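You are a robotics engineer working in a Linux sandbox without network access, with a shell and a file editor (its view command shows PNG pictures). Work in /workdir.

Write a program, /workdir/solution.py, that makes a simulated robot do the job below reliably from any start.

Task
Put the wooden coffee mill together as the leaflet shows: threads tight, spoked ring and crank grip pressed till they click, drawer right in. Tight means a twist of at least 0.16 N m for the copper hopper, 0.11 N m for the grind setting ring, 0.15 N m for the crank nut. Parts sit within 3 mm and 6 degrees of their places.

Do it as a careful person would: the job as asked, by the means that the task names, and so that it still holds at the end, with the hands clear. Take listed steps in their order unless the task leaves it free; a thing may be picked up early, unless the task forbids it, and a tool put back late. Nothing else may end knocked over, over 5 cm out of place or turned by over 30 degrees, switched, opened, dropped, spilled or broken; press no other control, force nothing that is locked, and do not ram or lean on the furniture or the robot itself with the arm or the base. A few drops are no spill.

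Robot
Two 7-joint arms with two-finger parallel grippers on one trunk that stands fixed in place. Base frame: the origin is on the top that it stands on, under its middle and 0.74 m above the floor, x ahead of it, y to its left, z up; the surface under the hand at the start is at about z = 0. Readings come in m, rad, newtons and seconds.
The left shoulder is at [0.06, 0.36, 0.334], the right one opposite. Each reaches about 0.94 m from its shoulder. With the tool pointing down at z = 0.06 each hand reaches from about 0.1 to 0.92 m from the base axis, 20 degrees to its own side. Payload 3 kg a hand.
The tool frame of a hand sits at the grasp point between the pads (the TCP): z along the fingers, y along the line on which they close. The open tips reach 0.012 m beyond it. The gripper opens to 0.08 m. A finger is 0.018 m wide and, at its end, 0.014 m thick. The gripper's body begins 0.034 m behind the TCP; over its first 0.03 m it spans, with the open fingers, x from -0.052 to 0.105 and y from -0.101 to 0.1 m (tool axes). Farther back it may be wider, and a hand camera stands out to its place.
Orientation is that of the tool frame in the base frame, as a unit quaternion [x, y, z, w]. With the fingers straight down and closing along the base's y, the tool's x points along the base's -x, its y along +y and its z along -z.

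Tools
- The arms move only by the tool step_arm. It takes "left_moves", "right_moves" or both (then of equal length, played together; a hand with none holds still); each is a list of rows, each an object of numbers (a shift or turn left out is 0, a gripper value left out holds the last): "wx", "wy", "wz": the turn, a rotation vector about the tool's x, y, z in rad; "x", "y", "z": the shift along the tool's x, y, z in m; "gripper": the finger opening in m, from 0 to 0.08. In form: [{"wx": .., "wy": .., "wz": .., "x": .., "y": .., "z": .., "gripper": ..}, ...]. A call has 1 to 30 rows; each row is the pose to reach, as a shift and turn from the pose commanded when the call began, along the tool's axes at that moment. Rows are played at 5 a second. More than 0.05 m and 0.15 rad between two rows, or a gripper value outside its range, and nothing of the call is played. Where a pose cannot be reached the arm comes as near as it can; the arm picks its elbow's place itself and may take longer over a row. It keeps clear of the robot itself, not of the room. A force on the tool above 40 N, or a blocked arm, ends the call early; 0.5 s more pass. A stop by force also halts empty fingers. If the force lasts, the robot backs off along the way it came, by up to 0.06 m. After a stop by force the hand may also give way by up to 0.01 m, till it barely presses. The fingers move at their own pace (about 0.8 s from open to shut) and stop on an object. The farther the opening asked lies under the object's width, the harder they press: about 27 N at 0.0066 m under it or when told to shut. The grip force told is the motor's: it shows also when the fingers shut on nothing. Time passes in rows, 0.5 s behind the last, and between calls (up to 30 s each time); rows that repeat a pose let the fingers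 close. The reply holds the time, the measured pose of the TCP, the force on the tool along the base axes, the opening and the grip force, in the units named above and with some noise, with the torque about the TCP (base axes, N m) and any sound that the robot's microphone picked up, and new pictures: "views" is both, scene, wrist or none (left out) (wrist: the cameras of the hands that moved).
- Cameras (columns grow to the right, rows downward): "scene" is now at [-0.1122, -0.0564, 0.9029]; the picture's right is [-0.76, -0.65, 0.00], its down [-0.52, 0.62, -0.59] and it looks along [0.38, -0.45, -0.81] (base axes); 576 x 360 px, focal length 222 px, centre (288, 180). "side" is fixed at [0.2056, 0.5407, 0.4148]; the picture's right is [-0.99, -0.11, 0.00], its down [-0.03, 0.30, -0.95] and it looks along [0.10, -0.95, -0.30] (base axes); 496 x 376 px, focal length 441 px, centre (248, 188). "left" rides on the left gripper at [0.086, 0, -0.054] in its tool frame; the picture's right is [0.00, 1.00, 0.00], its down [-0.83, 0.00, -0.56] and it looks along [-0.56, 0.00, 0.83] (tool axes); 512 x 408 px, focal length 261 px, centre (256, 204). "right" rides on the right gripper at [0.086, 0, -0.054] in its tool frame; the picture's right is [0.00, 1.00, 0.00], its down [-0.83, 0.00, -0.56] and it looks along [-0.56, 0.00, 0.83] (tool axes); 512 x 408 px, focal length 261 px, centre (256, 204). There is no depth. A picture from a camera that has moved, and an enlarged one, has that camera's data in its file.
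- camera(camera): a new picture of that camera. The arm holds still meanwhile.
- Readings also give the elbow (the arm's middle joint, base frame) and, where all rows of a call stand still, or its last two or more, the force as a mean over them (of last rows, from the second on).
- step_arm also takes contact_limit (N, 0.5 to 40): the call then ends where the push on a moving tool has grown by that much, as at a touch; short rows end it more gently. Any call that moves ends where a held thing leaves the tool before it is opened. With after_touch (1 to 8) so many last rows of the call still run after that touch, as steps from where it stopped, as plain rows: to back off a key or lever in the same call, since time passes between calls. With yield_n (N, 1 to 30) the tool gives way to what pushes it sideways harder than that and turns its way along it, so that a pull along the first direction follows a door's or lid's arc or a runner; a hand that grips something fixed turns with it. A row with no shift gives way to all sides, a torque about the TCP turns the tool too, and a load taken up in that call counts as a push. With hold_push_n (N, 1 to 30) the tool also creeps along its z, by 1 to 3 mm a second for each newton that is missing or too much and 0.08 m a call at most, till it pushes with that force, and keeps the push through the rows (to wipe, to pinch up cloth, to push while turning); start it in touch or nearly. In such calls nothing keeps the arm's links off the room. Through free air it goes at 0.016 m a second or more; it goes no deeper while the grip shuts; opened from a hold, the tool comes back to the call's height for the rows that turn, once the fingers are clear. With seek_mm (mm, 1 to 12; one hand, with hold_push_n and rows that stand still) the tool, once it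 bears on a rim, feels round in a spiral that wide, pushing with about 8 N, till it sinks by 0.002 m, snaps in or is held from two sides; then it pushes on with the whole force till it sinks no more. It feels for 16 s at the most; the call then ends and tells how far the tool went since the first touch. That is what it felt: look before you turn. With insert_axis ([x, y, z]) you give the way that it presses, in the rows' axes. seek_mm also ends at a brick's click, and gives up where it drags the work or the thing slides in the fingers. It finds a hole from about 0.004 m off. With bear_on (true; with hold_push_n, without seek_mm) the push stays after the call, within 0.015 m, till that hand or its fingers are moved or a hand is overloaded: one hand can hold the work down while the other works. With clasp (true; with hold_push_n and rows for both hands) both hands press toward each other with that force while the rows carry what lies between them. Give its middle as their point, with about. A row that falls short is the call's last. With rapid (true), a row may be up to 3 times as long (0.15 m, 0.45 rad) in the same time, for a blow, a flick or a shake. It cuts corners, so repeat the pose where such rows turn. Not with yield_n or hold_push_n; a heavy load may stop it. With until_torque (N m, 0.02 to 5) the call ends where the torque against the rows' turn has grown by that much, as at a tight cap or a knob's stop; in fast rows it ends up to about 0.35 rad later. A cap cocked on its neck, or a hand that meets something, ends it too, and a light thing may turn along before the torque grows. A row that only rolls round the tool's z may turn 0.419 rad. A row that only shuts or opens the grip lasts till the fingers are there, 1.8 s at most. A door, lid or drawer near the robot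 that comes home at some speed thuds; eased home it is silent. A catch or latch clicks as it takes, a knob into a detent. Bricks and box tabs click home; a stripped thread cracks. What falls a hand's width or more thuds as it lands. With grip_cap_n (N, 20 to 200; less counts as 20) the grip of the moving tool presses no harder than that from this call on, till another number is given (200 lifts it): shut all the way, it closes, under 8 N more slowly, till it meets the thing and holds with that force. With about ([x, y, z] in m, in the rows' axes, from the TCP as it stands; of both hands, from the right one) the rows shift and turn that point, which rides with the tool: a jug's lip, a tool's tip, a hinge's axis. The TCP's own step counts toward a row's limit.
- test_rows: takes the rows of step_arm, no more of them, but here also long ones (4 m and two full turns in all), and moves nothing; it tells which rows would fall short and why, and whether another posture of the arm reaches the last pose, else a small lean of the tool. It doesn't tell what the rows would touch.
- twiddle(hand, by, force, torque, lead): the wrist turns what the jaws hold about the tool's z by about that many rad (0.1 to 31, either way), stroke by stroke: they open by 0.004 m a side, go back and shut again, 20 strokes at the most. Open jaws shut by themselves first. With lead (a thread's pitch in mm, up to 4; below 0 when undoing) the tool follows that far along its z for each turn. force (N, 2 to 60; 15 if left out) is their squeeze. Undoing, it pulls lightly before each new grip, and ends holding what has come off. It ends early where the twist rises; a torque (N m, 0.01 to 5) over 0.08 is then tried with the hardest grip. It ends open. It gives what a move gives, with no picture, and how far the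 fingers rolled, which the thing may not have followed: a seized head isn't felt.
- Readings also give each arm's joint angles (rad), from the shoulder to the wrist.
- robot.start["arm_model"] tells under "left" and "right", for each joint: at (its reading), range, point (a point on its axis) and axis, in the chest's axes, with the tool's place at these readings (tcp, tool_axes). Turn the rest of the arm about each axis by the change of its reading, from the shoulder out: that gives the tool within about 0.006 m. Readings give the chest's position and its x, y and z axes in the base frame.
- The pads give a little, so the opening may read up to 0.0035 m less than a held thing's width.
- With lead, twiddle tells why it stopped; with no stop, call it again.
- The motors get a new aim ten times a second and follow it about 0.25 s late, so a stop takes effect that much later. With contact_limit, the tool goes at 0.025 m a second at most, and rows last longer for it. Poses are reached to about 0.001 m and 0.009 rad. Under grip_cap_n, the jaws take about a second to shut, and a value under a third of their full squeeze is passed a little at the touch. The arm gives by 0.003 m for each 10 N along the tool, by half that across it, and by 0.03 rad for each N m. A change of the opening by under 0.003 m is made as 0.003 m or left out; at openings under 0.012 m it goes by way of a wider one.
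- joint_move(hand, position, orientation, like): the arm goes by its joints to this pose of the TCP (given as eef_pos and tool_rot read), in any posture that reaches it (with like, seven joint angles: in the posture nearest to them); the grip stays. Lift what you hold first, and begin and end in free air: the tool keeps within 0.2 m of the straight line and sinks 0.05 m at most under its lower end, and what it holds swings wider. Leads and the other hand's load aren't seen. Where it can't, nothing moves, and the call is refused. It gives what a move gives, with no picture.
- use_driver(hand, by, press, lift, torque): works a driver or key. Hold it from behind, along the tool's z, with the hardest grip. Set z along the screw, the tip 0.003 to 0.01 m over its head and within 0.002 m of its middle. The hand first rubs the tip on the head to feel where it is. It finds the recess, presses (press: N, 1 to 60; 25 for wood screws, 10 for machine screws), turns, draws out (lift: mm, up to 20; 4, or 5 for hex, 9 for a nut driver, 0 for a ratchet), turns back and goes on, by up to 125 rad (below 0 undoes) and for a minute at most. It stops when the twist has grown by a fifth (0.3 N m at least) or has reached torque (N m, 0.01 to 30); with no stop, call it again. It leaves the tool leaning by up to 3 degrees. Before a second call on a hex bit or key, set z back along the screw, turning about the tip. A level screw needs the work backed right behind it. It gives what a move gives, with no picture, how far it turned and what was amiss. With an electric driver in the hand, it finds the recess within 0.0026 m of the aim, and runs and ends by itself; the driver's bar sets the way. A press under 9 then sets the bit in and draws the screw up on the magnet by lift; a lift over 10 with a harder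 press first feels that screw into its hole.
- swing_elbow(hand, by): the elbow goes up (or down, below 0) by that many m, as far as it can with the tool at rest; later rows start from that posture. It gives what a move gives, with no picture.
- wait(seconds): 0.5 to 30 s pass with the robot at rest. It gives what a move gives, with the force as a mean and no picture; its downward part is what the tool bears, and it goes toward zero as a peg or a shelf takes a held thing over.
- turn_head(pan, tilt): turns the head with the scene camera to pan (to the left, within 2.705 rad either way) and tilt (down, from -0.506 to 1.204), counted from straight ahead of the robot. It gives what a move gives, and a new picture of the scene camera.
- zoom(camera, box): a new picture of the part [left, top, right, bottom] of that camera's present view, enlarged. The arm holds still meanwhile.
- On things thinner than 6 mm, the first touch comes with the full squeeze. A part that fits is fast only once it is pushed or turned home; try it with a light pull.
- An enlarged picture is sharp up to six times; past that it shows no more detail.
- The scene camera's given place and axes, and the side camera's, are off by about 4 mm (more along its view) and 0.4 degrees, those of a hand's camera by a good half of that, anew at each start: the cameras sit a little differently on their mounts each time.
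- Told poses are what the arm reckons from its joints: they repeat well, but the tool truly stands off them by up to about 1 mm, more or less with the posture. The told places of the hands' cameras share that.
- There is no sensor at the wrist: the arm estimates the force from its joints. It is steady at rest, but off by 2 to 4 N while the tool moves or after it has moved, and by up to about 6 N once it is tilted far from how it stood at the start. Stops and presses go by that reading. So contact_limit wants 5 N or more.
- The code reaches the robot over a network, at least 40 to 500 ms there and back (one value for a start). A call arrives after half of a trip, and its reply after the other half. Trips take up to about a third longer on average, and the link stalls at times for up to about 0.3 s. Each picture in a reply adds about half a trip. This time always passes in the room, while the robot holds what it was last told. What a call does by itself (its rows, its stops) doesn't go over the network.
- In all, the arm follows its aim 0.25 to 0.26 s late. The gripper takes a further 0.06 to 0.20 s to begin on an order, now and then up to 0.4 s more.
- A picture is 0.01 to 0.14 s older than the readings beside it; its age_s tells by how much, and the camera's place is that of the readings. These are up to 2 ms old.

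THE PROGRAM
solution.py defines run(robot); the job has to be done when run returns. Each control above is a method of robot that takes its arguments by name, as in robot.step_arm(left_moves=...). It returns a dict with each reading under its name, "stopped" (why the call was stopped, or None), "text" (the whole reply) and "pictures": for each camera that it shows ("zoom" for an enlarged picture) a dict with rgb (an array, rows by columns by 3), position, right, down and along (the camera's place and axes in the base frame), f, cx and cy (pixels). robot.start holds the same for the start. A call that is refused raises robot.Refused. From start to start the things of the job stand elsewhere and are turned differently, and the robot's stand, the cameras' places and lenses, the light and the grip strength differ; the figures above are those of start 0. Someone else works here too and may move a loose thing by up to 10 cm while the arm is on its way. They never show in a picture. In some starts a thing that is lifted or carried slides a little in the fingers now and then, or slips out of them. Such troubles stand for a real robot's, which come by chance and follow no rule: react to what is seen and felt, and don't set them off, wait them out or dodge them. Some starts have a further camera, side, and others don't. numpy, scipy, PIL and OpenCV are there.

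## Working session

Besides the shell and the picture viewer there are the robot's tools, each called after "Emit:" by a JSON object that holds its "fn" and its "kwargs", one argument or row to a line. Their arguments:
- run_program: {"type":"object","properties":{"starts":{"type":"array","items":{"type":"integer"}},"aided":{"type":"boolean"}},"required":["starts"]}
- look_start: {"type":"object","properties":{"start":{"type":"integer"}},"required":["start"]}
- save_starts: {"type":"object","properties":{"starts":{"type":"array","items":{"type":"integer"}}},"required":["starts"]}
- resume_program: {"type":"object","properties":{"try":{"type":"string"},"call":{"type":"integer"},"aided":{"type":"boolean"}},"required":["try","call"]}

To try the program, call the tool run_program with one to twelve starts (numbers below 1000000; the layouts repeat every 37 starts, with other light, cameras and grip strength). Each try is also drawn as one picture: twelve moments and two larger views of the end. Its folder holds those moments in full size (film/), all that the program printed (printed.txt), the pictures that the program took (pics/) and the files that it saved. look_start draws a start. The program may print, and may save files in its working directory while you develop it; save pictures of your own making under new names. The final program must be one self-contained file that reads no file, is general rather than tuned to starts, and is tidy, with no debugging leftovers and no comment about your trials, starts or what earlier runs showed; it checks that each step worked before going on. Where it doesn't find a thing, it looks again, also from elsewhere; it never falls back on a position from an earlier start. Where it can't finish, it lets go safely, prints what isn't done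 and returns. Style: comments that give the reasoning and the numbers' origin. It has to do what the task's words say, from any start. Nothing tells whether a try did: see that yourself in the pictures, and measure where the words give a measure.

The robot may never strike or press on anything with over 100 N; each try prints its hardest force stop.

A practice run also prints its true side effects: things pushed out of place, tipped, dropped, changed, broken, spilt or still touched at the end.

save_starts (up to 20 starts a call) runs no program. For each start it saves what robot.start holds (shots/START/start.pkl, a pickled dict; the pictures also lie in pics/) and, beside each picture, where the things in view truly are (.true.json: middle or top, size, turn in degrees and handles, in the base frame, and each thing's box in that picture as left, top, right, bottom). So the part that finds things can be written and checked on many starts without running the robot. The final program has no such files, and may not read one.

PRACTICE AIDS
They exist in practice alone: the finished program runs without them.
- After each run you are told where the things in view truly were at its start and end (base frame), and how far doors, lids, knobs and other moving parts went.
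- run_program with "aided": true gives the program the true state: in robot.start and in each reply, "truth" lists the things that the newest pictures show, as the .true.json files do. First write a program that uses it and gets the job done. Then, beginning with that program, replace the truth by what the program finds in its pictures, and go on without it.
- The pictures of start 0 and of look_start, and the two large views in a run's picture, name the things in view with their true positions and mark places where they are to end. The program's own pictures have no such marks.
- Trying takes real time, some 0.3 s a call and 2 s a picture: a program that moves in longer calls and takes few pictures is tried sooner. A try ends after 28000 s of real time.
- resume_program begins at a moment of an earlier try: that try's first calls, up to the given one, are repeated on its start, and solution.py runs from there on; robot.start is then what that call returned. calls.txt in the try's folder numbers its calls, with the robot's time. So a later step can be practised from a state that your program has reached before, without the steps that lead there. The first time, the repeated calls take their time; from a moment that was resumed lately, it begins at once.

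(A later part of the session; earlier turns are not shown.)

```bash
cd /workdir; cat dev/src/55_planning.py dev/src/60_handling.py
```

```text
# --------------------------------------------------------------------------------------
# Planning: which arm takes a part, by which hold, and what has to be moved first.
# Costs are on the scale of Arm.strain, where an easy posture costs about 1.
# --------------------------------------------------------------------------------------
PAD = np.array([(x, 0, z) for x in np.linspace(-8.4, 8.4, 7) for z in np.linspace(-5.6, 12, 11)]) * MM
YAWS = np.arange(0, 360, 20) * DEG
HAND_GAP = 2.5 * MM         # least room between the hand and a thing beside it
LOAD_GAP = 6 * MM           # the same for a load, of which only points on the skin are checked
LIFT = 0.08                 # from this height above its grasp the camera has a part in the middle
CLEARING_COST = 2.5         # for each part that has to be put aside first
STAGING_COST = 2.5          # for setting the part itself down and taking it anew
FAILURE_COST = 1.5          # for each time that a hold has gone wrong


class Hold:
    """One way to grasp a part: the tool's pose in the part's frame, and the width there."""

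    def __init__(self, tool, width, cost):
        self.tool, self.width, self.cost = tool, width, cost
        self.opening = min(width + 14 * MM, OPEN)
        self.least = max(width - 4.5 * MM, 0.5 * MM)      # the pads give by up to 3.5 mm
        self.lean = tilt_of(tool @ np.diag([1, -1, -1, 1]))
        # Whether it can both take a lying part and stand it on the table.
        clears_table = (carry(tool, HAND_BALLS[:, :3])[:, 2] > HAND_BALLS[:, 3]).all()
        self.rights = 30 * DEG < self.lean < 60 * DEG and clears_table


def holds(width, band, pitches, at=(0, 0), yaws=(0,), cost=0.0):
    """Holds whose pads reach down to the foot of a band of heights (mm) and bear on it at a place.

    The pitches (degrees) come in the order of preference."""
    found = []
    for yaw, (rank, pitch) in itertools.product(yaws, enumerate(pitches)):
        rot = hand_rot(yaw * DEG, pitch * DEG)
        pad = PAD @ rot.T
        height = band[0] * MM - pad[:, 2].min()
        bearing = pad[pad[:, 2] + height <= band[1] * MM].mean(0)
        place = np.r_[np.array(at) * MM - bearing[:2], height]
        found.append(Hold(pose(place, rot), width * MM, cost + 0.3 * rank))
    return found


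# Up to 55 degrees a hold can put a part on the mill; the steeper ones are for lying parts.
LEANS = (0, 20, -20, 35, -35, 45, -45, 55, -55, 10, -10, 68, -68, 79, -79, 90, -90)

# The band of each hold is what stays free once the part is on the mill. Over the shaft,
# whose tip would meet the palm, the planner finds that only the leaning holds will do.
HOLDS = {
    MILL: holds(51.2, (71.5, 80), (0,), yaws=range(0, 360, 30)),
    # Across both walls or on one; the more the fingers lean, the farther back they clear the front.
    DRAWER: [hold for side in (1, -1) for rank, pitch in enumerate((15, 30, 0)) for hold in
             holds(74, (12, 34), [side * pitch], (0, pitch / 4 - 20), [-90 * side], 0.3 * rank)
             + holds(3.7, (17, 34), [side * pitch], (35.15, pitch / 4 - 14), [-90 * side], 1.5 + 0.3 * rank)
             + holds(3.7, (17, 34), [side * pitch], (-35.15, pitch / 4 - 14), [-90 * side], 1.5 + 0.3 * rank)]
    + [hold for side in (1, -1) for hold in
       holds(74, (12, 34), side * np.array([-15, -30]), (0, 10), [-90 * side], 2.0)
       + holds(3.7, (17, 34), (0, 20, -20), (0, 54.65), [90 + 90 * side], 2.0)],
    BURR: holds(42, (11, 19), LEANS),
    SHAFT: holds(8, (84, 103), LEANS),
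    HOPPER: holds(59.2, (32, 54), (40, 35, 45, 0, 20, -20, -45, 55, 88, -88)),
    SPOKED: holds(23.2, (12.5, 20), (35, 45, 0, 20, -20, -45)),
    BUSH: holds(20, (17, 23), LEANS),
    SETTING: holds(39.8, (9, 20), LEANS),
    SPACER: holds(20, (1.5, 9), LEANS),
    # With its arm towards the camera the crank hides the shaft.
    CRANK: holds(18, (1.5, 10), (0, 20, -20)) + holds(18, (1.5, 10), (0, 20, -20), yaws=(180,), cost=2.0),
    NUT: holds(24.4, (4.5, 14), LEANS),
    # The ball sits where the pads' grooves cross, 3 mm beyond the TCP.
    GRIP: [Hold(pose((0, 0, 0.0235), hand_rot(0, pitch * DEG)) @ pose((0, 0, -0.003)), 0.0288, 0.3 * rank)
           for rank, pitch in enumerate(LEANS)],
}


# Holds that only serve to put a part elsewhere: a lying part by its ends, the crank by its pin
# or its arm (the last of these when it lies on its flank), the drawer by the far ends of its walls.
SPARE_HOLDS = {model: [Hold(pose((0.003, 0, model.height / 2), turn(1, -np.pi / 2) @ turn(2, side)),
                            model.height, 2.0) for side in (np.pi / 2, -np.pi / 2)]
               for model in (BURR, HOPPER, BUSH, SETTING, SPACER, NUT, GRIP)}
SPARE_HOLDS[CRANK] = (holds(7, (11, 23), (0, 20), (72, 0), range(0, 360, 30), 2.0)
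                      + holds(13.4, (1.5, 8.7), (0, 25, -25, 50), (40, 0), (0, 180), 2.0)
                      + holds(7, (11, 23), (59,), (72, 0), (90, 270), 2.3)
                      + [Hold(pose((CRANK_LENGTH / 2, 0, 0.005), turn(0, side) @ turn(2, spin)), 7.5 * MM, 2.0)
                         for side in (np.pi / 2, -np.pi / 2) for spin in (0, np.pi)])
SPARE_HOLDS[DRAWER] = [hold for side in (1, -1) for hold in
                       holds(3.7, (17, 34), (0, 25, -25, 50), (35.15 * side, 25), (90, -90), 2.0)
                       + holds(3.7, (17, 34), (45, -45), (0, 54.65), (90 + 90 * side,), 2.6)]
# In a tight place the hand may come askew; the fingers turn the part their way as they shut.
SKEWS = np.array([0, 6, -6, 13, -13, 21, -21, 30, -30]) * DEG


def all_holds(model):
    return HOLDS[model] + SPARE_HOLDS.get(model, [])


def way_down(tool, rise):
    return [shifted(tool, rise * UP), tool]


def cheapest(options):
    return min(filter(None, options), key=lambda option: option.cost, default=None)


class Planner:
    def __init__(self, cell):
        self.cell = cell

    def best_way(self, arm, ways, opening, thing=None, in_hand=None, may_clear=False, other_joints=REST):
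        """The cheapest of several ways (lists of tool poses), or None.

        thing is what the hand is after, and in_hand its pose if it is carried. With may_clear,
        loose parts in the way only add to the cost and are named."""
        cell = self.cell
        others = cell.standing([thing])
        movable = cell.loose() if may_clear else []
        rated = []
        for way in ways:
            tools = along(way, 0.015, 0.2)
            balls = swept(tools, arm.hand_balls(opening, loaded=False))
            if (balls[:, 2] < balls[:, 3] - 0.5 * MM).any():
                continue
            gaps = cell.gaps(balls, others)
            if in_hand is not None:
                skin = np.c_[thing.model.skin, np.full(len(thing.model.skin), LOAD_GAP - HAND_GAP)]
                load = swept(np.array(tools) @ in_hand, skin)
                for other, gap in cell.gaps(load, [t for t in others if t not in cell.fitted]).items():
                    gaps[other] = min(gap, gaps[other])
                balls = np.vstack([balls, load])
            in_way = [other for other in gaps if gaps[other] < HAND_GAP]
            if all(other in movable for other in in_way):
                tightest = min(gap for other, gap in gaps.items() if other not in in_way)
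                rated.append(SimpleNamespace(cost=CLEARING_COST * len(in_way) + 100 * max(0.012 - tightest, 0),
                                             arm=arm, tools=way, opening=opening, skew=0, in_way=in_way, room=balls))
        best, blocks = None, cell.blocks()
        for option in sorted(rated, key=lambda option: option.cost):
            if best and best.cost < option.cost + 1.4:
                break
            posture = arm.best_posture(option.tools, opening, blocks, other_joints)
            if posture:
                option.cost, option.posture = option.cost + posture[0], posture[1]
                best = cheapest([best, option])
        return best

    def best_grasp(self, arm, thing, frame, hold, may_clear, skew=None):
        """The best way to a part at a pose.

        With a skew, for tight places, the fingers open less and may come aslant and a little off the middle."""
        # The pads have to be at one height; a lying round part is counted round from its top.
        lies = tilt_of(frame) > 0.5
        first = np.arctan2(frame[2, 1], frame[2, 0]) if lies else 0
        tools = [frame @ upright(0, 0, 0, spin) @ hold.tool for spin in (first + YAWS if thing.model.round else [0])]
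        tools = [tool for tool in tools if tool[2, 2] < -0.5 and abs(tool[2, 1]) < 0.25]
        # On a thin lying part the fingers' outer corners stop just short of the table.
        lifts = [1.4 * MM - carry(tool, PAD)[:, 2].min() + abs(tool[2, 1]) * (hold.opening / 2 + FINGER_THICKNESS)
                 for tool in tools]
        tools = [shifted(tool, max(lift, 0) * UP) for tool, lift in zip(tools, lifts) if lift < 7 * MM]
        opening, ways = hold.opening, [way_down(tool, LIFT) for tool in tools]
        if skew is not None:
            across = 0 if thing.model.round and not lies else abs(skew)
            opening = min(hold.width / np.cos(across) + 0.018 * np.tan(across) + 9 * MM, OPEN)
            tools = [shifted(tool, aside * MM * np.cross(tool[:3, 1], UP)) for tool in tools for aside in (0, 4, -4)]
            tools = [swung(tool, tool[:3, 3], skew * UP) for tool in tools]
            ways = ([way_down(tool, LIFT) for tool in tools]
                    + [[tool @ pose((0, 0, -LIFT)), tool] for tool in tools if tool[2, 2] > -0.98])
        grasp = self.best_way(arm, ways, opening, thing, may_clear=may_clear)
        if grasp:
            tool, grasp.skew = grasp.tools[-1], skew or 0
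            grasp.hold, grasp.in_hand = hold, inverse(swung(tool, tool[:3, 3], -grasp.skew * UP)) @ frame
            grasp.cost += hold.cost + FAILURE_COST * thing.failures.count((arm, hold))
        return grasp

    def plan(self, thing, options, work, arms, may_clear=True):
        """Chooses the arm and hold with which a part is taken and its work is done.

        work(grasp) gives the ways that do the work with the tool at that pose on the part.
        Gives the best grasp that suits the work (or None) and the best use for each arm and hold."""
        best, uses = None, []
        for hold, arm in itertools.product(sorted(options, key=lambda h: h.cost), arms[::-1]):
            if best and best.cost < hold.cost + 2.6:
                break
            use = self.best_way(arm, work(hold.tool), hold.opening, thing, inverse(hold.tool), may_clear)
            if use:
                use.hold = hold
                uses.append(use)
                grasp = self.best_grasp(arm, thing, thing.frame, hold, may_clear)
                if grasp:
                    grasp.cost, grasp.use = grasp.cost + use.cost, use
                    best = cheapest([best, grasp])
        return best, sorted(uses, key=lambda use: use.cost + use.hold.cost)

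    def spots(self, thing, keep_clear):
        """Places on the job's side of the tape where a part can be put, the best first."""
        cell, model = self.cell, thing.model
        grid = np.array([(x, y, 0.01) for x in np.arange(0.12, 0.58, 0.015)
                         for y in np.arange(cell.wall + 0.08, cell.tape, 0.015)])
        reach = model.size / 2 if thing.lies else norm((model.skin - model.middle)[:, :2]).max()
        beside = Blocks(cell.fixtures + [block for other in cell.standing([thing]) for block in other.blocks])
        # Not under the crank either, which a hand would brush.
        room = np.minimum(beside.distance(grid), beside.distance(grid + 0.155 * UP) + 0.01) - reach
        for balls in keep_clear:
            low = balls[balls[:, 2] - balls[:, 3] < model.height + 0.01]
            if len(low):
                room = np.minimum(room, cKDTree(low[:, :2]).query(grid[:, :2])[0] - reach - low[:, 3].mean())
        # An arm works best some 0.42 m from its shoulder; 45 mm round a part let the fingers in.
        awkward = np.min([abs(norm((grid - arm.shoulder)[:, :2]) - 0.42) for arm in cell.arms], 0)
        merit = np.minimum(room, 0.045) - 0.15 * awkward - 0.03 * norm(grid - cell.mill.middle)
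        chosen = []
        for k in np.argsort(-merit):
            if room[k] > 0.012 and all(norm(grid[k] - other) > 0.04 for other in chosen):
                chosen.append(grid[k])
        return [upright(*place[:2]) for place in chosen]

    def plan_move(self, thing, keep_clear, suits, may_clear):
        """A grasp and a use that set a part down at a free spot that suits, or None."""
        for skew in [None, *SKEWS]:
            grasps = [self.best_grasp(arm, thing, thing.frame, hold, may_clear, skew)
                      for hold in all_holds(thing.model) for arm in self.cell.arms]
            grasps = sorted(filter(None, grasps), key=lambda grasp: grasp.cost)
            # A lying part is stood up if that can be done, else it is laid down again.
            for rot in [np.eye(3)] * (thing.model is not SHAFT) + [thing.frame[:3, :3]] * bool(thing.lies):
                grasp = self.plan_rest(thing, thing.model.resting(rot), grasps, keep_clear, suits)
                if grasp:
                    return grasp
        return None

    def plan_rest(self, thing, rest, grasps, keep_clear, suits):
        """The first of these grasps with which a part can be set down in a resting pose, with its use."""
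        able = [grasp for grasp in grasps if (rest @ inverse(grasp.in_hand))[2, 2] < -0.5]
        able = [grasp for grasp in able if len(grasp.in_way) == len(able[0].in_way)][:5]
        for spot in self.spots(thing, keep_clear)[:25] if able else []:
            frames = [spot @ upright(0, 0, 0, yaw) @ rest for yaw in YAWS[::2]]
            if thing.model.round and rest[2, 2] == 1:
                frames = frames if suits(frames[0]) else []
            else:
                frames = [frame for frame in frames if suits(frame)]
            for grasp in able if frames else []:
                grasp.work = lambda tool: [way_down(frame @ tool, LIFT) for frame in frames]
                grasp.use = self.best_way(grasp.arm, grasp.work(inverse(grasp.in_hand)), grasp.hold.opening,
                                          thing, grasp.in_hand)
                if grasp.use and grasp.use.cost < 4:
                    return grasp
        return None


# --------------------------------------------------------------------------------------
# Taking parts and setting them down.
# --------------------------------------------------------------------------------------
TOUCH = 7.0                 # N; the force reading is off by up to 4 N on the move


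class Hands(Planner):
    # ---- moving ----
    def go(self, way):
        """Brings an arm to the beginning of a way, with the other arm parked."""
        way.arm.other.park()
        if way.arm.load is None and abs(way.arm.width - way.opening) > 3 * MM:
            way.arm.fingers(way.opening)
        way.arm.travel(way.posture)
        way.arm.way_in = way.tools[:2]

    def feel(self, arm, goal, slow=0.0, limit=TOUCH):
        """Goes straight to a pose, ending at a touch; gives how far it stayed short.

        A stop comes a quarter of a second late, so the last stretch is done in short rows.
        The force reading can stop the hand in free air, so a stop counts only if the next
        try gets no farther."""
        short = np.inf
        for _ in range(5):
            far, start, tools = norm((goal - arm.command)[:3, 3]), arm.command, []
            if far > slow + 2 * MM and short == np.inf:
                start = pose(goal[:3, 3] + (start - goal)[:3, 3] * slow / far, goal[:3, :3])
                tools = between(arm.command, start, 0.01, 0.05)
            tools += between(start, goal, 0.8 * MM, 0.05)
            stopped = any(arm.play(tools[k:k + MAX_ROWS], contact_limit=limit)["stopped"]
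                          for k in range(0, len(tools), MAX_ROWS))
            before, short = short, norm((goal - arm.tool)[:3, 3])
            if not stopped or before - short < 0.7 * MM:
                break
        return short

    # ---- looking ----
    def face(self, point, distance, arms, headings=YAWS):
        """Takes a hand camera to where it looks down at a point along one of the headings.

        Gives the arm, or None if none gets there."""
        options = []
        for arm in arms:
            ahead = carry(self.cell.mount[arm], (0, 0, distance))
            ways = [[pose(point, hand_rot(heading, pitch * DEG)) @ pose(-ahead)]
                    for heading in headings for pitch in (0, 15)]
            options.append(self.best_way(arm, ways, OPEN))
        for way in sorted(filter(None, options), key=lambda option: option.cost):
            with contextlib.suppress(NoWay):
                self.go(way)
                return way.arm
        return None

    def locate(self, thing, arm, reach=0.015):
        """Places a part anew from where the hand is."""
        cell = self.cell
        picture = cell.look(arm, thing.middle, thing.model.size + 2 * reach)
        cell.screen(picture, [thing], arm)
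        turns = 40 * DEG if thing.lies else 0 if thing.model.round else 12 * DEG
        frame, share = cell.search(picture, thing.model, thing.frame, reach, turns)
        if share < GOOD_FIT:
            for lost in [thing] + [cell.things[HOLDER]] * (thing.model is SHAFT and not thing.lies):
                lost.lose(lost.middle)
            raise Trouble(f"the {thing} is not where it was")
        frame[2, 3] = thing.frame[2, 3]
        thing.frame = frame

    def see_load(self, arm):
        """Looks how the part truly sits in the fingers; it may have slid on the pads or swung between them."""
        cell, model = self.cell, arm.load.model
        picture = cell.look(arm, carry(arm.tool @ arm.in_hand, model.middle), model.size + 0.016)
        tool = picture.tool
        frame = tool @ arm.in_hand
        askew = 3 * DEG if model is GRIP else 0.7 * DEG       # flat pads do not set a ball straight
        spread = np.array([0.6 * MM, 0.3 * MM, 0.8 * MM, askew, 2 * DEG, askew])
        seen, share = fit(picture, model, frame, tool, spread, 1.5 * MM)
        expected, needed = len(picture.outline(model, frame)[0]), share + 0.08
        # One picture says little about the distance, so only what weight can do is tried: a slide
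        # straight down or up, and a swing between the pads. It has to fit clearly better.
        tries = [best_shift(picture, model, swung(frame, tool[:3, 3], swing * tool[:3, 1]), [UP], 8 * MM, 0.5 * MM)
                 for swing in np.arange(-24, 25, 3) * DEG]
        for start, _ in sorted(tries, key=lambda found: -found[1])[:3]:
            other, other_share = fit(picture, model, start, tool, 1.5 * spread, 1.2 * MM)
            other_share *= min(len(picture.outline(model, other)[0]) / max(expected, 1), 1)
            if other_share > needed:
                seen, share, needed = other, other_share, other_share
        if share < GOOD_FIT:
            raise Trouble(f"the {arm.load} does not sit in the fingers as it was taken")
        arm.in_hand = inverse(tool) @ seen

    def see_mill(self, arm):
        """Places the mill anew as this arm's camera sees it; each arm's told place is off by up to 1 mm."""
        cell, model = self.cell, self.cell.assembly()
        frame = upright(*cell.mill.frame[:2, 3], 0, yaw_of(cell.mill.frame))
        picture = cell.look(arm, carry(frame, model.middle), 0.19)
        cell.screen(picture, cell.fitted, arm)
        seen, share = cell.search(picture, model, frame, 0.02, 6 * DEG)
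        if share < 0.75:        # it turns along as the hopper gets tight
            seen, share = best_fit([(seen, share), cell.search(picture, model, frame, 0.03, 35 * DEG)])
        if share < GOOD_FIT:
            raise Trouble("the mill is not where it was")
        cell.set_mill(seen)
        return picture

    def inspect(self, arms, headings=YAWS):
        """Looks at the mill from where a camera has all of it in view; gives the arm."""
        top = max(thing.frame[2, 3] + thing.model.height for thing in self.cell.fitted)
        arm = self.face(carry(self.cell.mill.frame, (0, 0, top - 0.03)), 0.21, arms, headings)
        if arm is None:
            raise Trouble("no camera gets a view of the mill")
        self.see_mill(arm)
        return arm

    # ---- taking and leaving ----
    def close_on(self, thing, arm, hold, tool):
        """Comes down to a part and shuts the fingers on it."""
        opening = arm.width
        arm.line(arm.short_of(tool, 0.045))
        if self.feel(arm, tool) > 3 * MM:       # a finger that lands on the part stays 6 mm short or more
            thing.failures.append((arm, hold))
            raise Trouble(f"the hand met something on its way to the {thing}")
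        arm.fingers(0)
        if not hold.least < arm.width < hold.width + 2 * MM:
            arm.fingers(opening)
            if thing in self.cell.loose():
                thing.lose(thing.middle)
            raise Trouble(f"the fingers did not close on the {thing}")
        arm.load, arm.in_hand, arm.hold = thing, inverse(arm.tool) @ thing.frame, hold
        # The fingers push the part to their middle.
        arm.in_hand[1, 3] = inverse(hold.tool)[1, 3]

    def take(self, thing, grasp):
        arm = grasp.arm
        try:
            self.go(grasp)
        except NoWay:
            thing.failures.append((arm, grasp.hold))
            raise
        self.locate(thing, arm)
        pinch = carry(thing.frame, inverse(grasp.in_hand)[:3, 3])
        frame = swung(thing.frame, pinch, grasp.skew * UP)
        tool = frame @ inverse(grasp.in_hand)
        room = swept(along([arm.command, tool], 0.015, 0.1), arm.hand_balls(grasp.opening))
        if min(self.cell.gaps(room, self.cell.standing([thing])).values()) < -MM:
            raise Trouble(f"the {thing} stands too near to something for the hand as it is")
        arm.grasp, thing.frame = grasp, frame
        self.close_on(thing, arm, grasp.hold, tool)

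    def bring(self, arm, work):
        """Lifts the load and carries it to the beginning of the best way that does the work."""
        arm.line(arm.short_of(arm.command, LIFT), 0.015)
        way = self.best_way(arm, work(inverse(arm.in_hand)), arm.hold.opening, arm.load, arm.in_hand)
        if way is None:
            raise Trouble(f"no way to bring the {arm.load}")
        self.go(way)
        return way

    def let_go(self, arm):
        arm.load.frame, arm.load = arm.tool @ arm.in_hand, None
        arm.fingers(arm.hold.opening)

    def set_down(self, way):
        """Lowers the load along a way till it rests on the table, and leaves it there."""
        arm, thing = way.arm, way.arm.load
        spot = way.tools[-1] @ arm.in_hand
        with contextlib.suppress(Trouble):      # it is looked at again once it is down
            self.see_load(arm)
        tool = spot @ inverse(arm.in_hand)
        arm.line(shifted(tool, 0.025 * UP))
        self.feel(arm, shifted(tool, -1 * MM * UP), 0.008)
        self.let_go(arm)
        thing.frame = spot
        arm.rise(LIFT)
        self.locate(thing, arm)

    def put_back(self, arm):
        """Returns the load to where it came from; how it then stands has to be seen anew."""
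        thing = arm.load
        arm.back_off()
        self.go(arm.grasp)
        down = arm.putting((0, 0, 0), thing.frame[:3, 3])
        arm.line(arm.short_of(down, 0.05))
        self.feel(arm, down, 0.02)
        self.let_go(arm)
        thing.lose(thing.middle)

    def move(self, thing, keep_clear, suits=lambda frame: True, depth=2):
        """Puts a part elsewhere on the table; tells whether there was a way."""
        grasp = self.plan_move(thing, keep_clear, suits, depth > 0)
        if grasp and grasp.in_way:
            return (self.move(grasp.in_way[0], keep_clear + [grasp.room, grasp.use.room], depth=depth - 1)
                    and self.move(thing, keep_clear, suits, depth))
        if grasp:
            self.take(thing, grasp)
            self.set_down(self.bring(grasp.arm, grasp.work))
        return grasp is not None

    def prepare(self, thing, options, work, arms):
        """Moves parts about till a hand can take this one and do its work; gives that grasp."""
        for _ in range(10):
            grasp, uses = self.plan(thing, options, work, arms)
            if not uses:
                break

            def suits(frame):
                pairs = [(use.arm, use.hold) for use in uses[:2]]
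                if tilt_of(frame) > 0.5:
                    # Laid down again, it has to point so that a leaning hand can stand it up.
                    pairs = [(arm, hold) for arm in self.cell.arms for hold in all_holds(thing.model)
                             if grasp is None and hold.rights]
                trials = (self.best_grasp(arm, thing, frame, hold, False) for arm, hold in pairs)
                return any(trial and trial.cost - trial.hold.cost < 3.5 for trial in trials)

            # Where no good hold for the work is to be had as the part stands, it is set down anew.
            if grasp is None or grasp.use.cost > uses[0].cost + STAGING_COST:
                if thing in self.cell.loose() and self.move(thing, [uses[0].room], suits):
                    continue
            if grasp is None:
                break
            in_way = grasp.in_way + grasp.use.in_way
            if not in_way:
                return grasp
            if not self.move(in_way[0], [grasp.room, grasp.use.room]):
                break
        raise Trouble(f"no hand can take the {thing} to its place")
```

```bash
cd /workdir; for n in 5 36 2; do echo "=== $n"; grep -v '^\.\.\.\.' runs/044_start$n/printed.txt | cut -c1-170 | sed -E 's/ +/ /g' | tail -42; done
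```

```text
=== 5
[82] ===== start_drawer drawer t 174 real 524
[86] fit015 mill body at [ 430.32 -422.3 -0.2 ] yaw -81.4 tilt 0.0 share 0.92 ERR [ 0.3 -0.3] along 0.3 side r
[94] fit016 mill at [ 430.87 -421.75 -0.01] yaw -99.0 tilt 0.0 share 0.61 ERR [-0.1 0.3] along -0.2 side r
[94] fit017 mill at [ 430.79 -421.82 -0.01] yaw -94.0 tilt 0.0 share 0.91 ERR [-0.2 0.2] along -0.3 side r
[97] fit018 mill body at [ 430.77 -421.69 -0.04] yaw -94.0 tilt 0.0 share 0.93 ERR [-0.2 0.3] along -0.4 side r
[105] fit019 mill at [ 431.3 -421.09 -0. ] yaw -114.1 tilt 0.0 share 0.91 ERR [0.3 0.9] along -0.6 side r
[105] plan drawer right cost 9.7+4.4 w4 pitch 30 skew 0 in way [] uses [('l', 2.3), ('l', 2.4), ('l', 3.0)] 24.9s
[109] fit020 mill at [ 431.3 -421.4 0.02] yaw -114.2 tilt 0.0 share 0.91 ERR [0.3 0.6] along 0.0 side r
[114] fit021 drawer at [ 197.55 -572.66 -0.29] yaw -70.5 tilt 0.0 share 0.89 ERR [0.4 0.3] along -0.4 side r
[114] fit022 drawer at [ 195.1 -573.48 -0.17] yaw -70.5 tilt 0.0 share 0.83 ERR [-2.1 -0.5] along 2.2 side r
[114] fit023 drawer at [ 200.57 -571.7 -0.17] yaw -70.1 tilt 0.0 share 0.66 ERR [3.4 1.2] along -3.6 side r
[127] fit024 in hand moved [ 0.25 -0.5 -0.08] [1.14 0.18 0.26] [0.89, 0.86, 0.88, 0.77]
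[132] ===== push_drawer drawer t 295 real 773
Trouble: no camera gets a view of the mill. Trying again.
Trouble: no camera gets a view of the mill. Trying again.
[151] fit025 mill at [ 430.43 -421.16 0.02] yaw -114.3 tilt 0.0 share 0.91 ERR [-0.6 0.8] along -0.7 side s
[151] scan fit026 None holde 0.85 shaft 0.88 hoppe 0.88 ring 0.81 crank 0.85 burr 0.00 ring 0.87 grip 0.69 t84 nut 0.89 bush 0.68 space 0.77 | missing ['ring burr', 'cran
[156] scan fit027 left burr 0.00 grip 0.82 t84 bush 0.00 | missing ['ring burr', 'bronze bush'] 19s
[164] scan fit028 right burr 0.00 bush 0.72 | missing ['ring burr'] 12s
[168] scan fit029 right burr 0.00 | missing ['ring burr'] 1s
[174] scan fit030 right burr 0.00 | missing ['ring burr'] 0s
[179] scan fit031 left burr 0.79 | missing [] 1s
Trouble: no camera gets a view of the mill. Trying again.
Trouble: no camera gets a view of the mill. Trying again.
[204] fit032 mill at [ 431.99 -421.28 0.07] yaw -114.4 tilt 0.0 share 0.90 ERR [1. 0.7] along 1.1 side s
[204] scan fit033 None holde 0.85 shaft 0.87 hoppe 0.89 ring 0.81 crank 0.88 burr 0.00 ring 0.87 grip 0.68 t84 nut 0.88 bush 0.71 space 0.78 | missing ['ring burr', 'cran
[209] scan fit034 left burr 0.00 grip 0.82 t84 bush 0.00 | missing ['ring burr', 'bronze bush'] 13s
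[216] scan fit035 right burr 0.00 bush 0.75 | missing ['ring burr'] 17s
[220] scan fit036 right burr 0.00 | missing ['ring burr'] 0s
[224] scan fit037 right burr 0.00 | missing ['ring burr'] 0s
[229] scan fit038 left burr 0.78 | missing [] 0s
Trouble: no camera gets a view of the mill. Trying again.
Trouble: no camera gets a view of the mill. Trying again.
[248] fit039 mill at [ 431.42 -421.17 0.09] yaw -114.4 tilt 0.0 share 0.91 ERR [0.4 0.8] along 0.4 side s
[248] scan fit040 None holde 0.85 shaft 0.87 hoppe 0.90 ring 0.80 crank 0.87 burr 0.00 ring 0.87 grip 0.70 t84 nut 0.88 bush 0.71 space 0.81 | missing ['ring burr', 'cran
[253] scan fit041 left burr 0.00 grip 0.81 t84 bush 0.00 | missing ['ring burr', 'bronze bush'] 14s
[260] scan fit042 right burr 0.00 bush 0.76 | missing ['ring burr'] 14s
[264] scan fit043 right burr 0.00 | missing ['ring burr'] 0s
[268] scan fit044 right burr 0.00 | missing ['ring burr'] 0s
[273] scan fit045 left burr 0.80 | missing [] 1s
Giving up: no camera gets a view of the mill. Not done: drawer, ring burr, burr shaft, copper hopper, spoked ring, bronze bush, grind setting ring, crank spacer, crank, c
[279] END real 1540 cpu 314 MB 426
=== 36
[311] scan fit056 None holde 0.91 drawe 0.87 shaft 0.89 hoppe 0.91 ring 0.84 crank 0.90 burr 0.80 ring 0.84 grip 0.78 t84 nut 0.92 bush 0.78 space 0.82 | missing ['crank 
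[317] scan fit057 right grip 0.82 t84 bush 0.28 t79 | missing ['bronze bush'] 51s
[322] scan fit058 right bush 0.91 | missing [] 30s
[322] plan drawer left cost 3.0+1.1 w74 pitch 15 skew 0 in way [] uses [('l', 1.1), ('l', 2.0), ('l', 1.7)] 4.3s
[328] fit059 mill at [ 369.85 -103.87 -0.14] yaw -20.9 tilt 0.0 share 0.95 ERR [-0.1 -0.9] along -0.9 side l
[331] fit060 drawer at [ 300.49 -385.42 -0.09] yaw 120.5 tilt 0.0 share 0.75 ERR [-1.3 -0.3] along -1.3 side l
[331] fit061 drawer at [ 302.88 -384.01 -0.2 ] yaw 121.5 tilt 0.0 share 0.61 ERR [1. 1.1] along 1.5 side l
[331] fit062 drawer at [ 298.08 -387.03 0.06] yaw 121.3 tilt 0.0 share 0.60 ERR [-3.8 -1.9] along -4.2 side l
[339] fit063 in hand moved [0.11 0.04 0.39] [-0.13 -0.01 -0.04] [0.82, 0.83, 0.81, 0.72]
[342] step_arm l {'contact_limit': 7.0} [ 325.3 -219. 38.6] F [0.1, -2.0, 1.0] T [0.22, 0.2, -0.01] w 73.9 | stopped in row 2 (left hand): touch
[343] step_arm l {'contact_limit': 7.0} [ 326.7 -216.2 38. ] F [0.0, -2.0, 0.3] T [0.15, 0.18, -0.06] w 73.9 | stopped in row 10 (left hand): touch
[344] step_arm l {'contact_limit': 7.0} [ 326.9 -216.3 37.4] F [0.1, -2.1, 1.5] T [0.18, 0.31, -0.02] w 73.9 | stopped in row 6 (left hand): touch
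Trouble: the drawer caught on its way in. Trying again.
[357] scan fit064 left drawe 0.71 | missing [] 2s
[357] plan drawer left cost 2.4+1.2 w74 pitch 15 skew 0 in way [] uses [('l', 1.2)] 0.4s
[360] fit065 mill at [371.12 -98.56 -0.17] yaw -21.1 tilt 0.0 share 0.94 ERR [-0.9 -0.6] along -0.8 side l
[363] fit066 drawer at [ 300.16 -385.84 -0.1 ] yaw 121.4 tilt 0.0 share 0.73 ERR [-1.7 -0.7] along -1.8 side l
[363] fit067 drawer at [ 302.59 -384.28 -0.05] yaw 121.5 tilt 0.0 share 0.60 ERR [0.8 0.8] along 1.1 side l
[363] fit068 drawer at [ 297.83 -387.21 0.07] yaw 121.5 tilt 0.0 share 0.61 ERR [-4. -2.1] along -4.5 side l
[371] fit069 in hand moved [-0.23 -0.04 0.36] [0.17 0.15 0.03] [0.87, 0.86, 0.76, 0.87]
[374] step_arm l {'contact_limit': 7.0} [ 326.5 -214.1 38.3] F [1.1, -2.1, 1.1] T [0.23, 0.41, 0.03] w 73.9 | stopped in row 2 (left hand): touch
[375] step_arm l {'contact_limit': 7.0} [ 328.1 -209.4 38.4] F [1.1, -2.1, 0.7] T [0.21, 0.27, 0.01] w 73.9 | stopped in row 12 (left hand): touch
[376] step_arm l {'contact_limit': 7.0} [ 328.8 -207.8 38.5] F [1.3, -2.4, -0.3] T [0.25, 0.27, 0.09] w 73.9 | stopped in row 8 (left hand): touch
[377] step_arm l {'contact_limit': 7.0} [ 328.9 -206. 38.8] F [1.5, -3.4, -1.0] T [0.32, 0.3, 0.03] w 73.9 | stopped in row 8 (left hand): touch
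[378] step_arm l {'contact_limit': 7.0} [ 329.2 -204.8 38. ] F [1.3, -3.7, -0.7] T [0.33, 0.25, 0.07] w 73.9 | stopped in row 5 (left hand): touch
Trouble: the drawer caught on its way in. Trying again.
[400] fit070 mill at [374.27 -88.94 -0.23] yaw -21.2 tilt 0.0 share 0.96 ERR [-0.7 0.1] along -0.7 side s
[400] scan fit071 None holde 0.91 drawe 0.87 shaft 0.91 hoppe 0.91 ring 0.83 crank 0.89 burr 0.78 ring 0.81 grip 0.79 t84 nut 0.92 bush 0.77 space 0.84 | missing ['crank 
[406] scan fit072 right grip 0.82 t84 bush 0.31 t79 | missing ['bronze bush'] 29s
[411] scan fit073 right bush 0.91 | missing [] 19s
[411] plan drawer left cost 2.9+1.0 w74 pitch 15 skew 0 in way [] uses [('l', 1.0), ('l', 2.0), ('r', 2.2)] 3.4s
[417] fit074 mill at [374.75 -89.35 -0.15] yaw -21.4 tilt 0.0 share 0.94 ERR [-0.2 -0.3] along -0.4 side l
[420] fit075 drawer at [ 300.32 -385.5 -0. ] yaw 121.7 tilt 0.0 share 0.75 ERR [-1.5 -0.4] along -1.5 side l
[420] fit076 drawer at [ 302.55 -383.88 -0.05] yaw 122.1 tilt 0.0 share 0.64 ERR [0.7 1.2] along 1.3 side l
[420] fit077 drawer at [ 297.64 -386.99 0.19] yaw 122.2 tilt 0.0 share 0.57 ERR [-4.2 -1.9] along -4.5 side l
[428] fit078 in hand moved [ 0.02 -0.04 0.32] [ 0.03 0.11 -0.11] [0.85, 0.85, 0.84, 0.74]
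[431] step_arm l {'contact_limit': 7.0} [ 330.1 -202.5 38.5] F [-0.3, -1.2, -1.3] T [0.43, 0.22, 0.01] w 73.7 | stopped in row 3 (left hand): touch
[432] step_arm l {'contact_limit': 7.0} [ 332.4 -196.3 37.7] F [0.3, -2.2, -1.0] T [0.45, -0.01, -0.01] w 73.7 | stopped in row 13 (left hand): touch
[433] step_arm l {'contact_limit': 7.0} [ 333.1 -195.4 37.8] F [-0.1, -1.9, -0.7] T [0.3, 0.02, -0.05] w 73.7 | stopped in row 6 (left hand): touch
[434] step_arm l {'contact_limit': 7.0} [ 333. -194.8 38.1] F [-0.1, -2.3, -0.2] T [0.25, 0.09, -0.08] w 73.7 | stopped in row 7 (left hand): touch
Giving up: the drawer caught on its way in. Not done: drawer, ring burr, burr shaft, copper hopper, spoked ring, bronze bush, grind setting ring, crank spacer, crank, cra
[446] END real 1949 cpu 325 MB 318
=== 2
Trouble: the drawer caught on its way in. Trying again.
[274] fit049 mill at [ 425.21 -338.61 -0.33] yaw 175.5 tilt 0.0 share 0.92 ERR [-0.8 0.4] along -0.7 side s
[274] scan fit050 None holde 0.89 drawe 0.50 shaft 0.90 hoppe 0.86 ring 0.82 crank 0.91 burr 0.74 ring 0.87 grip 0.76 t84 nut 0.75 bush 0.71 space 0.81 | missing ['drawer
[278] scan fit051 right drawe 0.00 grip 0.00 bush 0.69 | missing ['drawer', 'crank grip', 'bronze bush'] 17s
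[284] scan fit052 left drawe 0.00 grip 0.82 t84 bush 0.00 | missing ['drawer', 'bronze bush'] 17s
[291] scan fit053 right drawe 0.00 bush 0.93 | missing ['drawer'] 23s
[294] scan fit054 right drawe 0.69 | missing [] 10s
[294] plan drawer right cost 3.9+0.9 w74 pitch 15 skew 0 in way [] uses [('r', 0.9), ('l', 1.1), ('r', 0.9)] 7.1s
[297] fit055 mill at [ 425.69 -338.2 -0.22] yaw 175.4 tilt 0.0 share 0.92 ERR [-0.3 0.8] along -0.8 side r
[301] fit056 drawer at [ 209.21 -532.62 0.02] yaw 137.0 tilt 0.0 share 0.81 ERR [-0.7 -0.5] along -0.8 side r
[301] fit057 drawer at [ 211.34 -530.37 -0.04] yaw 137.1 tilt 0.0 share 0.63 ERR [1.5 1.8] along 2.3 side r
[301] fit058 drawer at [ 207.08 -534.84 0.1 ] yaw 137.2 tilt 0.0 share 0.60 ERR [-2.8 -2.7] along -3.9 side r
[305] step_arm r {} [ 220.9 -519.9 106.2] F [2.0, -2.7, -0.7] T [0.24, 0.17, -0.27] w 2.5 | stopped in row 6 (right hand): the held thing left the tool; the commanded po
Trouble: the drawer slipped out of the fingers. Trying again.
[311] scan fit059 right drawe 0.79 | missing [] 6s
[311] plan drawer right cost 4.4+1.0 w74 pitch 15 skew 0 in way [] uses [('r', 1.0), ('l', 1.1), ('r', 1.1)] 4.8s
[314] fit060 mill at [ 425.5 -338.53 -0.1 ] yaw 175.4 tilt 0.0 share 0.91 ERR [-0.5 0.5] along -0.4 side r
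[318] fit061 drawer at [ 239.84 -506.14 0.13] yaw 140.6 tilt 0.0 share 0.84 ERR [-1. 0.] along -0.6 side r
[318] fit062 drawer at [ 242.15 -503.35 0.02] yaw 140.6 tilt 0.0 share 0.65 ERR [1.3 2.8] along 3.0 side r
[318] fit063 drawer at [ 237.96 -508.39 0.08] yaw 140.6 tilt 0.0 share 0.63 ERR [-2.9 -2.2] along -3.6 side r
[329] fit064 in hand moved [-0.03 -0.14 -0.38] [ 0.18 -0.22 0.03] [0.83, 0.82, 0.74, 0.74]
[332] step_arm r {'contact_limit': 7.0} [ 434.8 -214.8 37.1] F [0.4, -0.5, 0.8] T [0.08, -0.09, -0.17] w 73.9 | stopped in row 2 (right hand): touch
[333] step_arm r {'contact_limit': 7.0} [ 435.2 -217.7 37.1] F [1.6, 0.3, 0.8] T [0.02, 0.14, -0.2] w 73.9 | stopped in row 8 (right hand): touch
[334] step_arm r {'contact_limit': 7.0} [ 435.2 -218.1 37.9] F [1.6, -0.3, 0.0] T [0.01, 0.04, -0.24] w 73.9 | stopped in row 6 (right hand): touch
Trouble: the drawer caught on its way in. Trying again.
[345] step_arm r {'contact_limit': 7.0} [ 250.5 -492.7 26.2] F [2.6, -1.9, 2.7] T [0.23, 0.19, -0.17] w 73.9 | stopped in row 28 (right hand): touch
[361] fit065 mill at [ 425.02 -342.8 -0.29] yaw 175.5 tilt 0.0 share 0.92 ERR [-1. 0.2] along -1.0 side s
[361] scan fit066 None holde 0.87 drawe 0.51 shaft 0.88 hoppe 0.87 ring 0.82 crank 0.92 burr 0.72 ring 0.89 grip 0.76 t84 nut 0.74 bush 0.66 space 0.82 | missing ['drawer
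[365] scan fit067 right drawe 0.00 burr 0.00 grip 0.00 bush 0.75 | missing ['drawer', 'ring burr', 'crank grip'] 25s
[370] scan fit068 left drawe 0.75 burr 0.76 grip 0.00 | missing ['crank grip'] 8s
[378] scan fit069 right grip 0.87 t84 | missing [] 7s
[378] plan drawer right cost 4.4+0.9 w74 pitch 15 skew 0 in way [] uses [('r', 0.9), ('l', 1.1), ('r', 0.9)] 3.8s
[381] fit070 mill at [ 425.68 -342.24 -0.17] yaw 175.5 tilt 0.0 share 0.92 ERR [-0.3 0.8] along -0.7 side r
[385] fit071 drawer at [ 239.03 -506.15 -0.03] yaw 141.0 tilt 0.0 share 0.84 ERR [-0.8 -1. ] along -1.3 side r
[385] fit072 drawer at [ 240.63 -504.17 -0.07] yaw 140.9 tilt 0.0 share 0.65 ERR [0.8 1. ] along 1.2 side r
[385] fit073 drawer at [ 236.77 -508.86 0.16] yaw 141.0 tilt 0.0 share 0.59 ERR [-3.1 -3.7] along -4.8 side r
[396] fit074 in hand moved [-0.27 0.25 -0.16] [-0.58 -0.1 -0.16] [0.85, 0.84, 0.79, 0.69]
[399] step_arm r {'contact_limit': 7.0} [ 435.4 -219.1 38. ] F [2.9, -1.4, -1.1] T [0.26, 0.15, -0.27] w 73.9 | stopped in row 2 (right hand): touch
[400] step_arm r {'contact_limit': 7.0} [ 434.8 -222.9 37.5] F [2.8, -0.9, -0.8] T [0.16, 0.29, -0.28] w 73.9 | stopped in row 9 (right hand): touch
[401] step_arm r {'contact_limit': 7.0} [ 434.7 -223.3 37.3] F [2.8, -1.3, -0.8] T [0.13, 0.27, -0.37] w 73.9 | stopped in row 6 (right hand): touch
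Giving up: the drawer caught on its way in. Not done: drawer, ring burr, burr shaft, copper hopper, spoked ring, bronze bush, grind setting ring, crank spacer, crank, cra
[417] END real 2678 cpu 542 MB 315
```

```bash
cd /workdir; for n in 36 2; do echo "=== $n"; grep -v '^\.\.\.\.' runs/044_start$n/printed.txt | cut -c1-170 | sed -E 's/ +/ /g' | grep -E "mill|=====|Trouble" | head -24; done; echo; grep -v '^\.\.\.\.' runs/044_start5/printed.txt | cut -c1-170 | sed -E 's/ +/ /g' | head -19
```

```text
=== 36
[0] ===== survey t 0 real 0
[25] fit004 mill at [ 360.37 -129.76 -0.26] yaw -7.2 tilt 0.0 share 0.90 ERR [-1.6 0.2] along -1.6 side l
[45] fit007 mill at [ 360.5 -129.73 -0.19] yaw -7.3 tilt 0.0 share 0.88 ERR [-1.5 0.3] along -1.5 side l
[52] fit008 mill at [ 361.47 -129.71 -0.11] yaw -7.1 tilt 0.0 share 0.91 ERR [-0.5 0.3] along 0.2 side r
[52] ===== start_drawer drawer t 117 real 399
[56] fit009 mill body at [ 361.31 -129.84 -0.07] yaw -7.2 tilt 0.0 share 0.89 ERR [-0.7 0.2] along 0.1 side r
[64] fit010 mill at [ 361.66 -129.75 0.14] yaw -25.0 tilt 0.0 share 0.54 ERR [-0.3 -0.7] along -0.8 side r
[64] fit011 mill at [ 361.79 -129.92 0.02] yaw -19.7 tilt 0.0 share 0.92 ERR [-0.2 -0.9] along -0.9 side r
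[90] fit019 mill at [ 361.14 -130. -0.09] yaw -20.0 tilt 0.0 share 0.88 ERR [-0.9 -1. ] along -1.2 side l
Trouble: the drawer caught on its way in. Trying again.
[126] fit025 mill at [ 363.2 -123.03 -0.1 ] yaw -20.1 tilt 0.0 share 0.92 ERR [-0.8 -0. ] along -0.3 side l
Trouble: the drawer caught on its way in. Trying again.
[164] fit030 mill at [ 364.64 -118.64 -0.15] yaw -20.3 tilt 0.0 share 0.97 ERR [-0.4 0.4] along -0.4 side s
[183] fit034 mill at [ 364.58 -119.25 -0.21] yaw -20.5 tilt 0.0 share 0.95 ERR [-0.4 -0.2] along -0.4 side l
Trouble: the drawer caught on its way in. Trying again.
[271] fit050 mill at [ 367.92 -110.11 -0.19] yaw -20.7 tilt 0.0 share 0.92 ERR [-1.1 -0.1] along -0.5 side l
Trouble: the drawer caught on its way in. Trying again.
[311] fit055 mill at [ 368.8 -104.26 -0.24] yaw -20.8 tilt 0.0 share 0.94 ERR [-1.2 -1.3] along -1.3 side s
[328] fit059 mill at [ 369.85 -103.87 -0.14] yaw -20.9 tilt 0.0 share 0.95 ERR [-0.1 -0.9] along -0.9 side l
Trouble: the drawer caught on its way in. Trying again.
[360] fit065 mill at [371.12 -98.56 -0.17] yaw -21.1 tilt 0.0 share 0.94 ERR [-0.9 -0.6] along -0.8 side l
Trouble: the drawer caught on its way in. Trying again.
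[400] fit070 mill at [374.27 -88.94 -0.23] yaw -21.2 tilt 0.0 share 0.96 ERR [-0.7 0.1] along -0.7 side s
[417] fit074 mill at [374.75 -89.35 -0.15] yaw -21.4 tilt 0.0 share 0.94 ERR [-0.2 -0.3] along -0.4 side l
=== 2
[0] ===== survey t 0 real 1
[26] fit004 mill at [ 425.55 -320.61 -0.05] yaw 86.5 tilt 0.0 share 0.90 ERR [-1.5 0.4] along -1.5 side r
[44] fit009 mill at [ 425.5 -320.72 -0.04] yaw 86.5 tilt 0.0 share 0.91 ERR [-1.5 0.3] along -1.5 side r
[47] fit010 mill at [ 426.28 -321.67 -0.31] yaw 86.4 tilt 0.0 share 0.90 ERR [-0.7 -0.7] along -0.7 side r
[50] fit011 mill at [ 426.38 -320.08 -0.21] yaw 86.4 tilt 0.0 share 0.95 ERR [-0.6 0.9] along -0.9 side r
[53] fit012 mill at [ 426.84 -320.81 -0.16] yaw 86.4 tilt 0.0 share 0.88 ERR [-0.2 0.2] along 0.2 side r
[53] ===== start_drawer drawer t 118 real 442
[57] fit013 mill body at [ 425.87 -321.7 -0.25] yaw 86.4 tilt 0.0 share 0.92 ERR [-1.1 -0.7] along -0.8 side r
[65] fit014 mill at [ 426.39 -321.07 -0.08] yaw 169.2 tilt 0.0 share 0.55 ERR [ 0.4 -0.1] along -0.4 side r
[65] fit015 mill at [ 426.48 -321.09 -0.2 ] yaw 162.5 tilt 0.0 share 0.92 ERR [ 0.5 -0.1] along -0.5 side r
[68] fit016 mill body at [ 426.24 -321.31 -0.35] yaw 162.3 tilt 0.0 share 0.94 ERR [ 0.2 -0.3] along -0.3 side r
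[76] fit017 mill at [ 427.17 -321.46 0.05] yaw -179.8 tilt 0.0 share 0.55 ERR [ 1.2 -0.5] along -1.1 side r
[76] fit018 mill at [ 427.14 -321.47 -0.21] yaw 174.8 tilt 0.0 share 0.93 ERR [ 1.1 -0.5] along -1.1 side r
[100] fit022 mill at [ 426.38 -320.79 -0.2 ] yaw 174.8 tilt 0.0 share 0.92 ERR [0.4 0.2] along -0.2 side r
Trouble: the drawer slipped out of the fingers. Trying again.
[118] fit027 mill at [ 426.1 -320.77 -0.24] yaw 174.8 tilt 0.0 share 0.90 ERR [0.1 0.2] along -0.2 side r
Trouble: the drawer caught on its way in. Trying again.
[163] fit032 mill at [ 424.96 -326.25 -0.4 ] yaw 175.0 tilt 0.0 share 0.92 ERR [-1. -0.3] along -1.0 side s
[187] fit038 mill at [ 425.99 -324.91 -0.14] yaw 175.0 tilt 0.0 share 0.93 ERR [-0. 1.1] along -1.1 side r
Trouble: the drawer caught on its way in. Trying again.
[229] fit044 mill at [ 425.86 -332.83 -0.16] yaw 175.1 tilt 0.0 share 0.88 ERR [-0.1 0.2] along -0.2 side r
Trouble: the drawer caught on its way in. Trying again.
[274] fit049 mill at [ 425.21 -338.61 -0.33] yaw 175.5 tilt 0.0 share 0.92 ERR [-0.8 0.4] along -0.7 side s
[297] fit055 mill at [ 425.69 -338.2 -0.22] yaw 175.4 tilt 0.0 share 0.92 ERR [-0.3 0.8] along -0.8 side r

[0] ===== survey t 0 real 1
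[5] fit001 leaflet at [ 533.62 -429.05 0. ] yaw -1.3 tilt 0.0 share 0.91 
[5] fit002 leaflet at [532.18 126.72 0. ] yaw 0.5 tilt 0.0 share 0.94 
[17] scan fit003 None body 0.83 holde 0.85 drawe 0.40 shaft 0.87 hoppe 0.90 ring 0.82 crank 0.87 burr 0.00 ring 0.87 grip 0.70 t84 nut 0.89 bush 0.71 space 0.78 | missing
[21] calibrated left [-0.81 0.66 2.26] [ 0.09 -0.47 -5.47]
[25] calibrated right [ 0.52 0.56 -3.74] [-0.2 0.04 -0.67]
[29] fit004 mill at [ 430.46 -421.92 -0. ] yaw 8.6 tilt 0.0 share 0.90 ERR [0.5 0.1] along 0.5 side r
[36] scan fit005 left drawe 0.00 burr 0.00 grip 0.82 t84 bush 0.00 | missing ['drawer', 'ring burr', 'bronze bush'] 22s
[43] scan fit006 right drawe 0.00 burr 0.00 bush 0.00 | missing ['drawer', 'ring burr', 'bronze bush'] 9s
[46] scan fit007 right drawe 0.67 burr 0.00 bush 0.00 | missing ['ring burr', 'bronze bush'] 14s
[52] scan fit008 left burr 0.82 bush 0.00 | missing ['bronze bush'] 1s
[57] scan fit009 right bush 0.00 | missing ['bronze bush'] 0s
[60] scan fit010 right bush 0.00 | missing ['bronze bush'] 0s
[63] scan fit011 right bush 0.00 | missing ['bronze bush'] 0s
[70] scan fit012 left bush 0.00 | missing ['bronze bush'] 0s
[79] scan fit013 right bush 0.78 | missing [] 26s
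[82] fit014 mill at [ 430.49 -422.27 -0.13] yaw 8.7 tilt 0.0 share 0.88 ERR [ 0.5 -0.3] along 0.4 side r
[82] SURVEY tape -0.132 head error [-1.59 9.67 -0. ] body [ 430. -422.] y-81 t0; holder [ 370. -581.] y-81 t0; drawer [ 197. -573.] y-70 t0; burr [ 158. -451.] y0 t0; s
[82] ===== start_drawer drawer t 174 real 524
```

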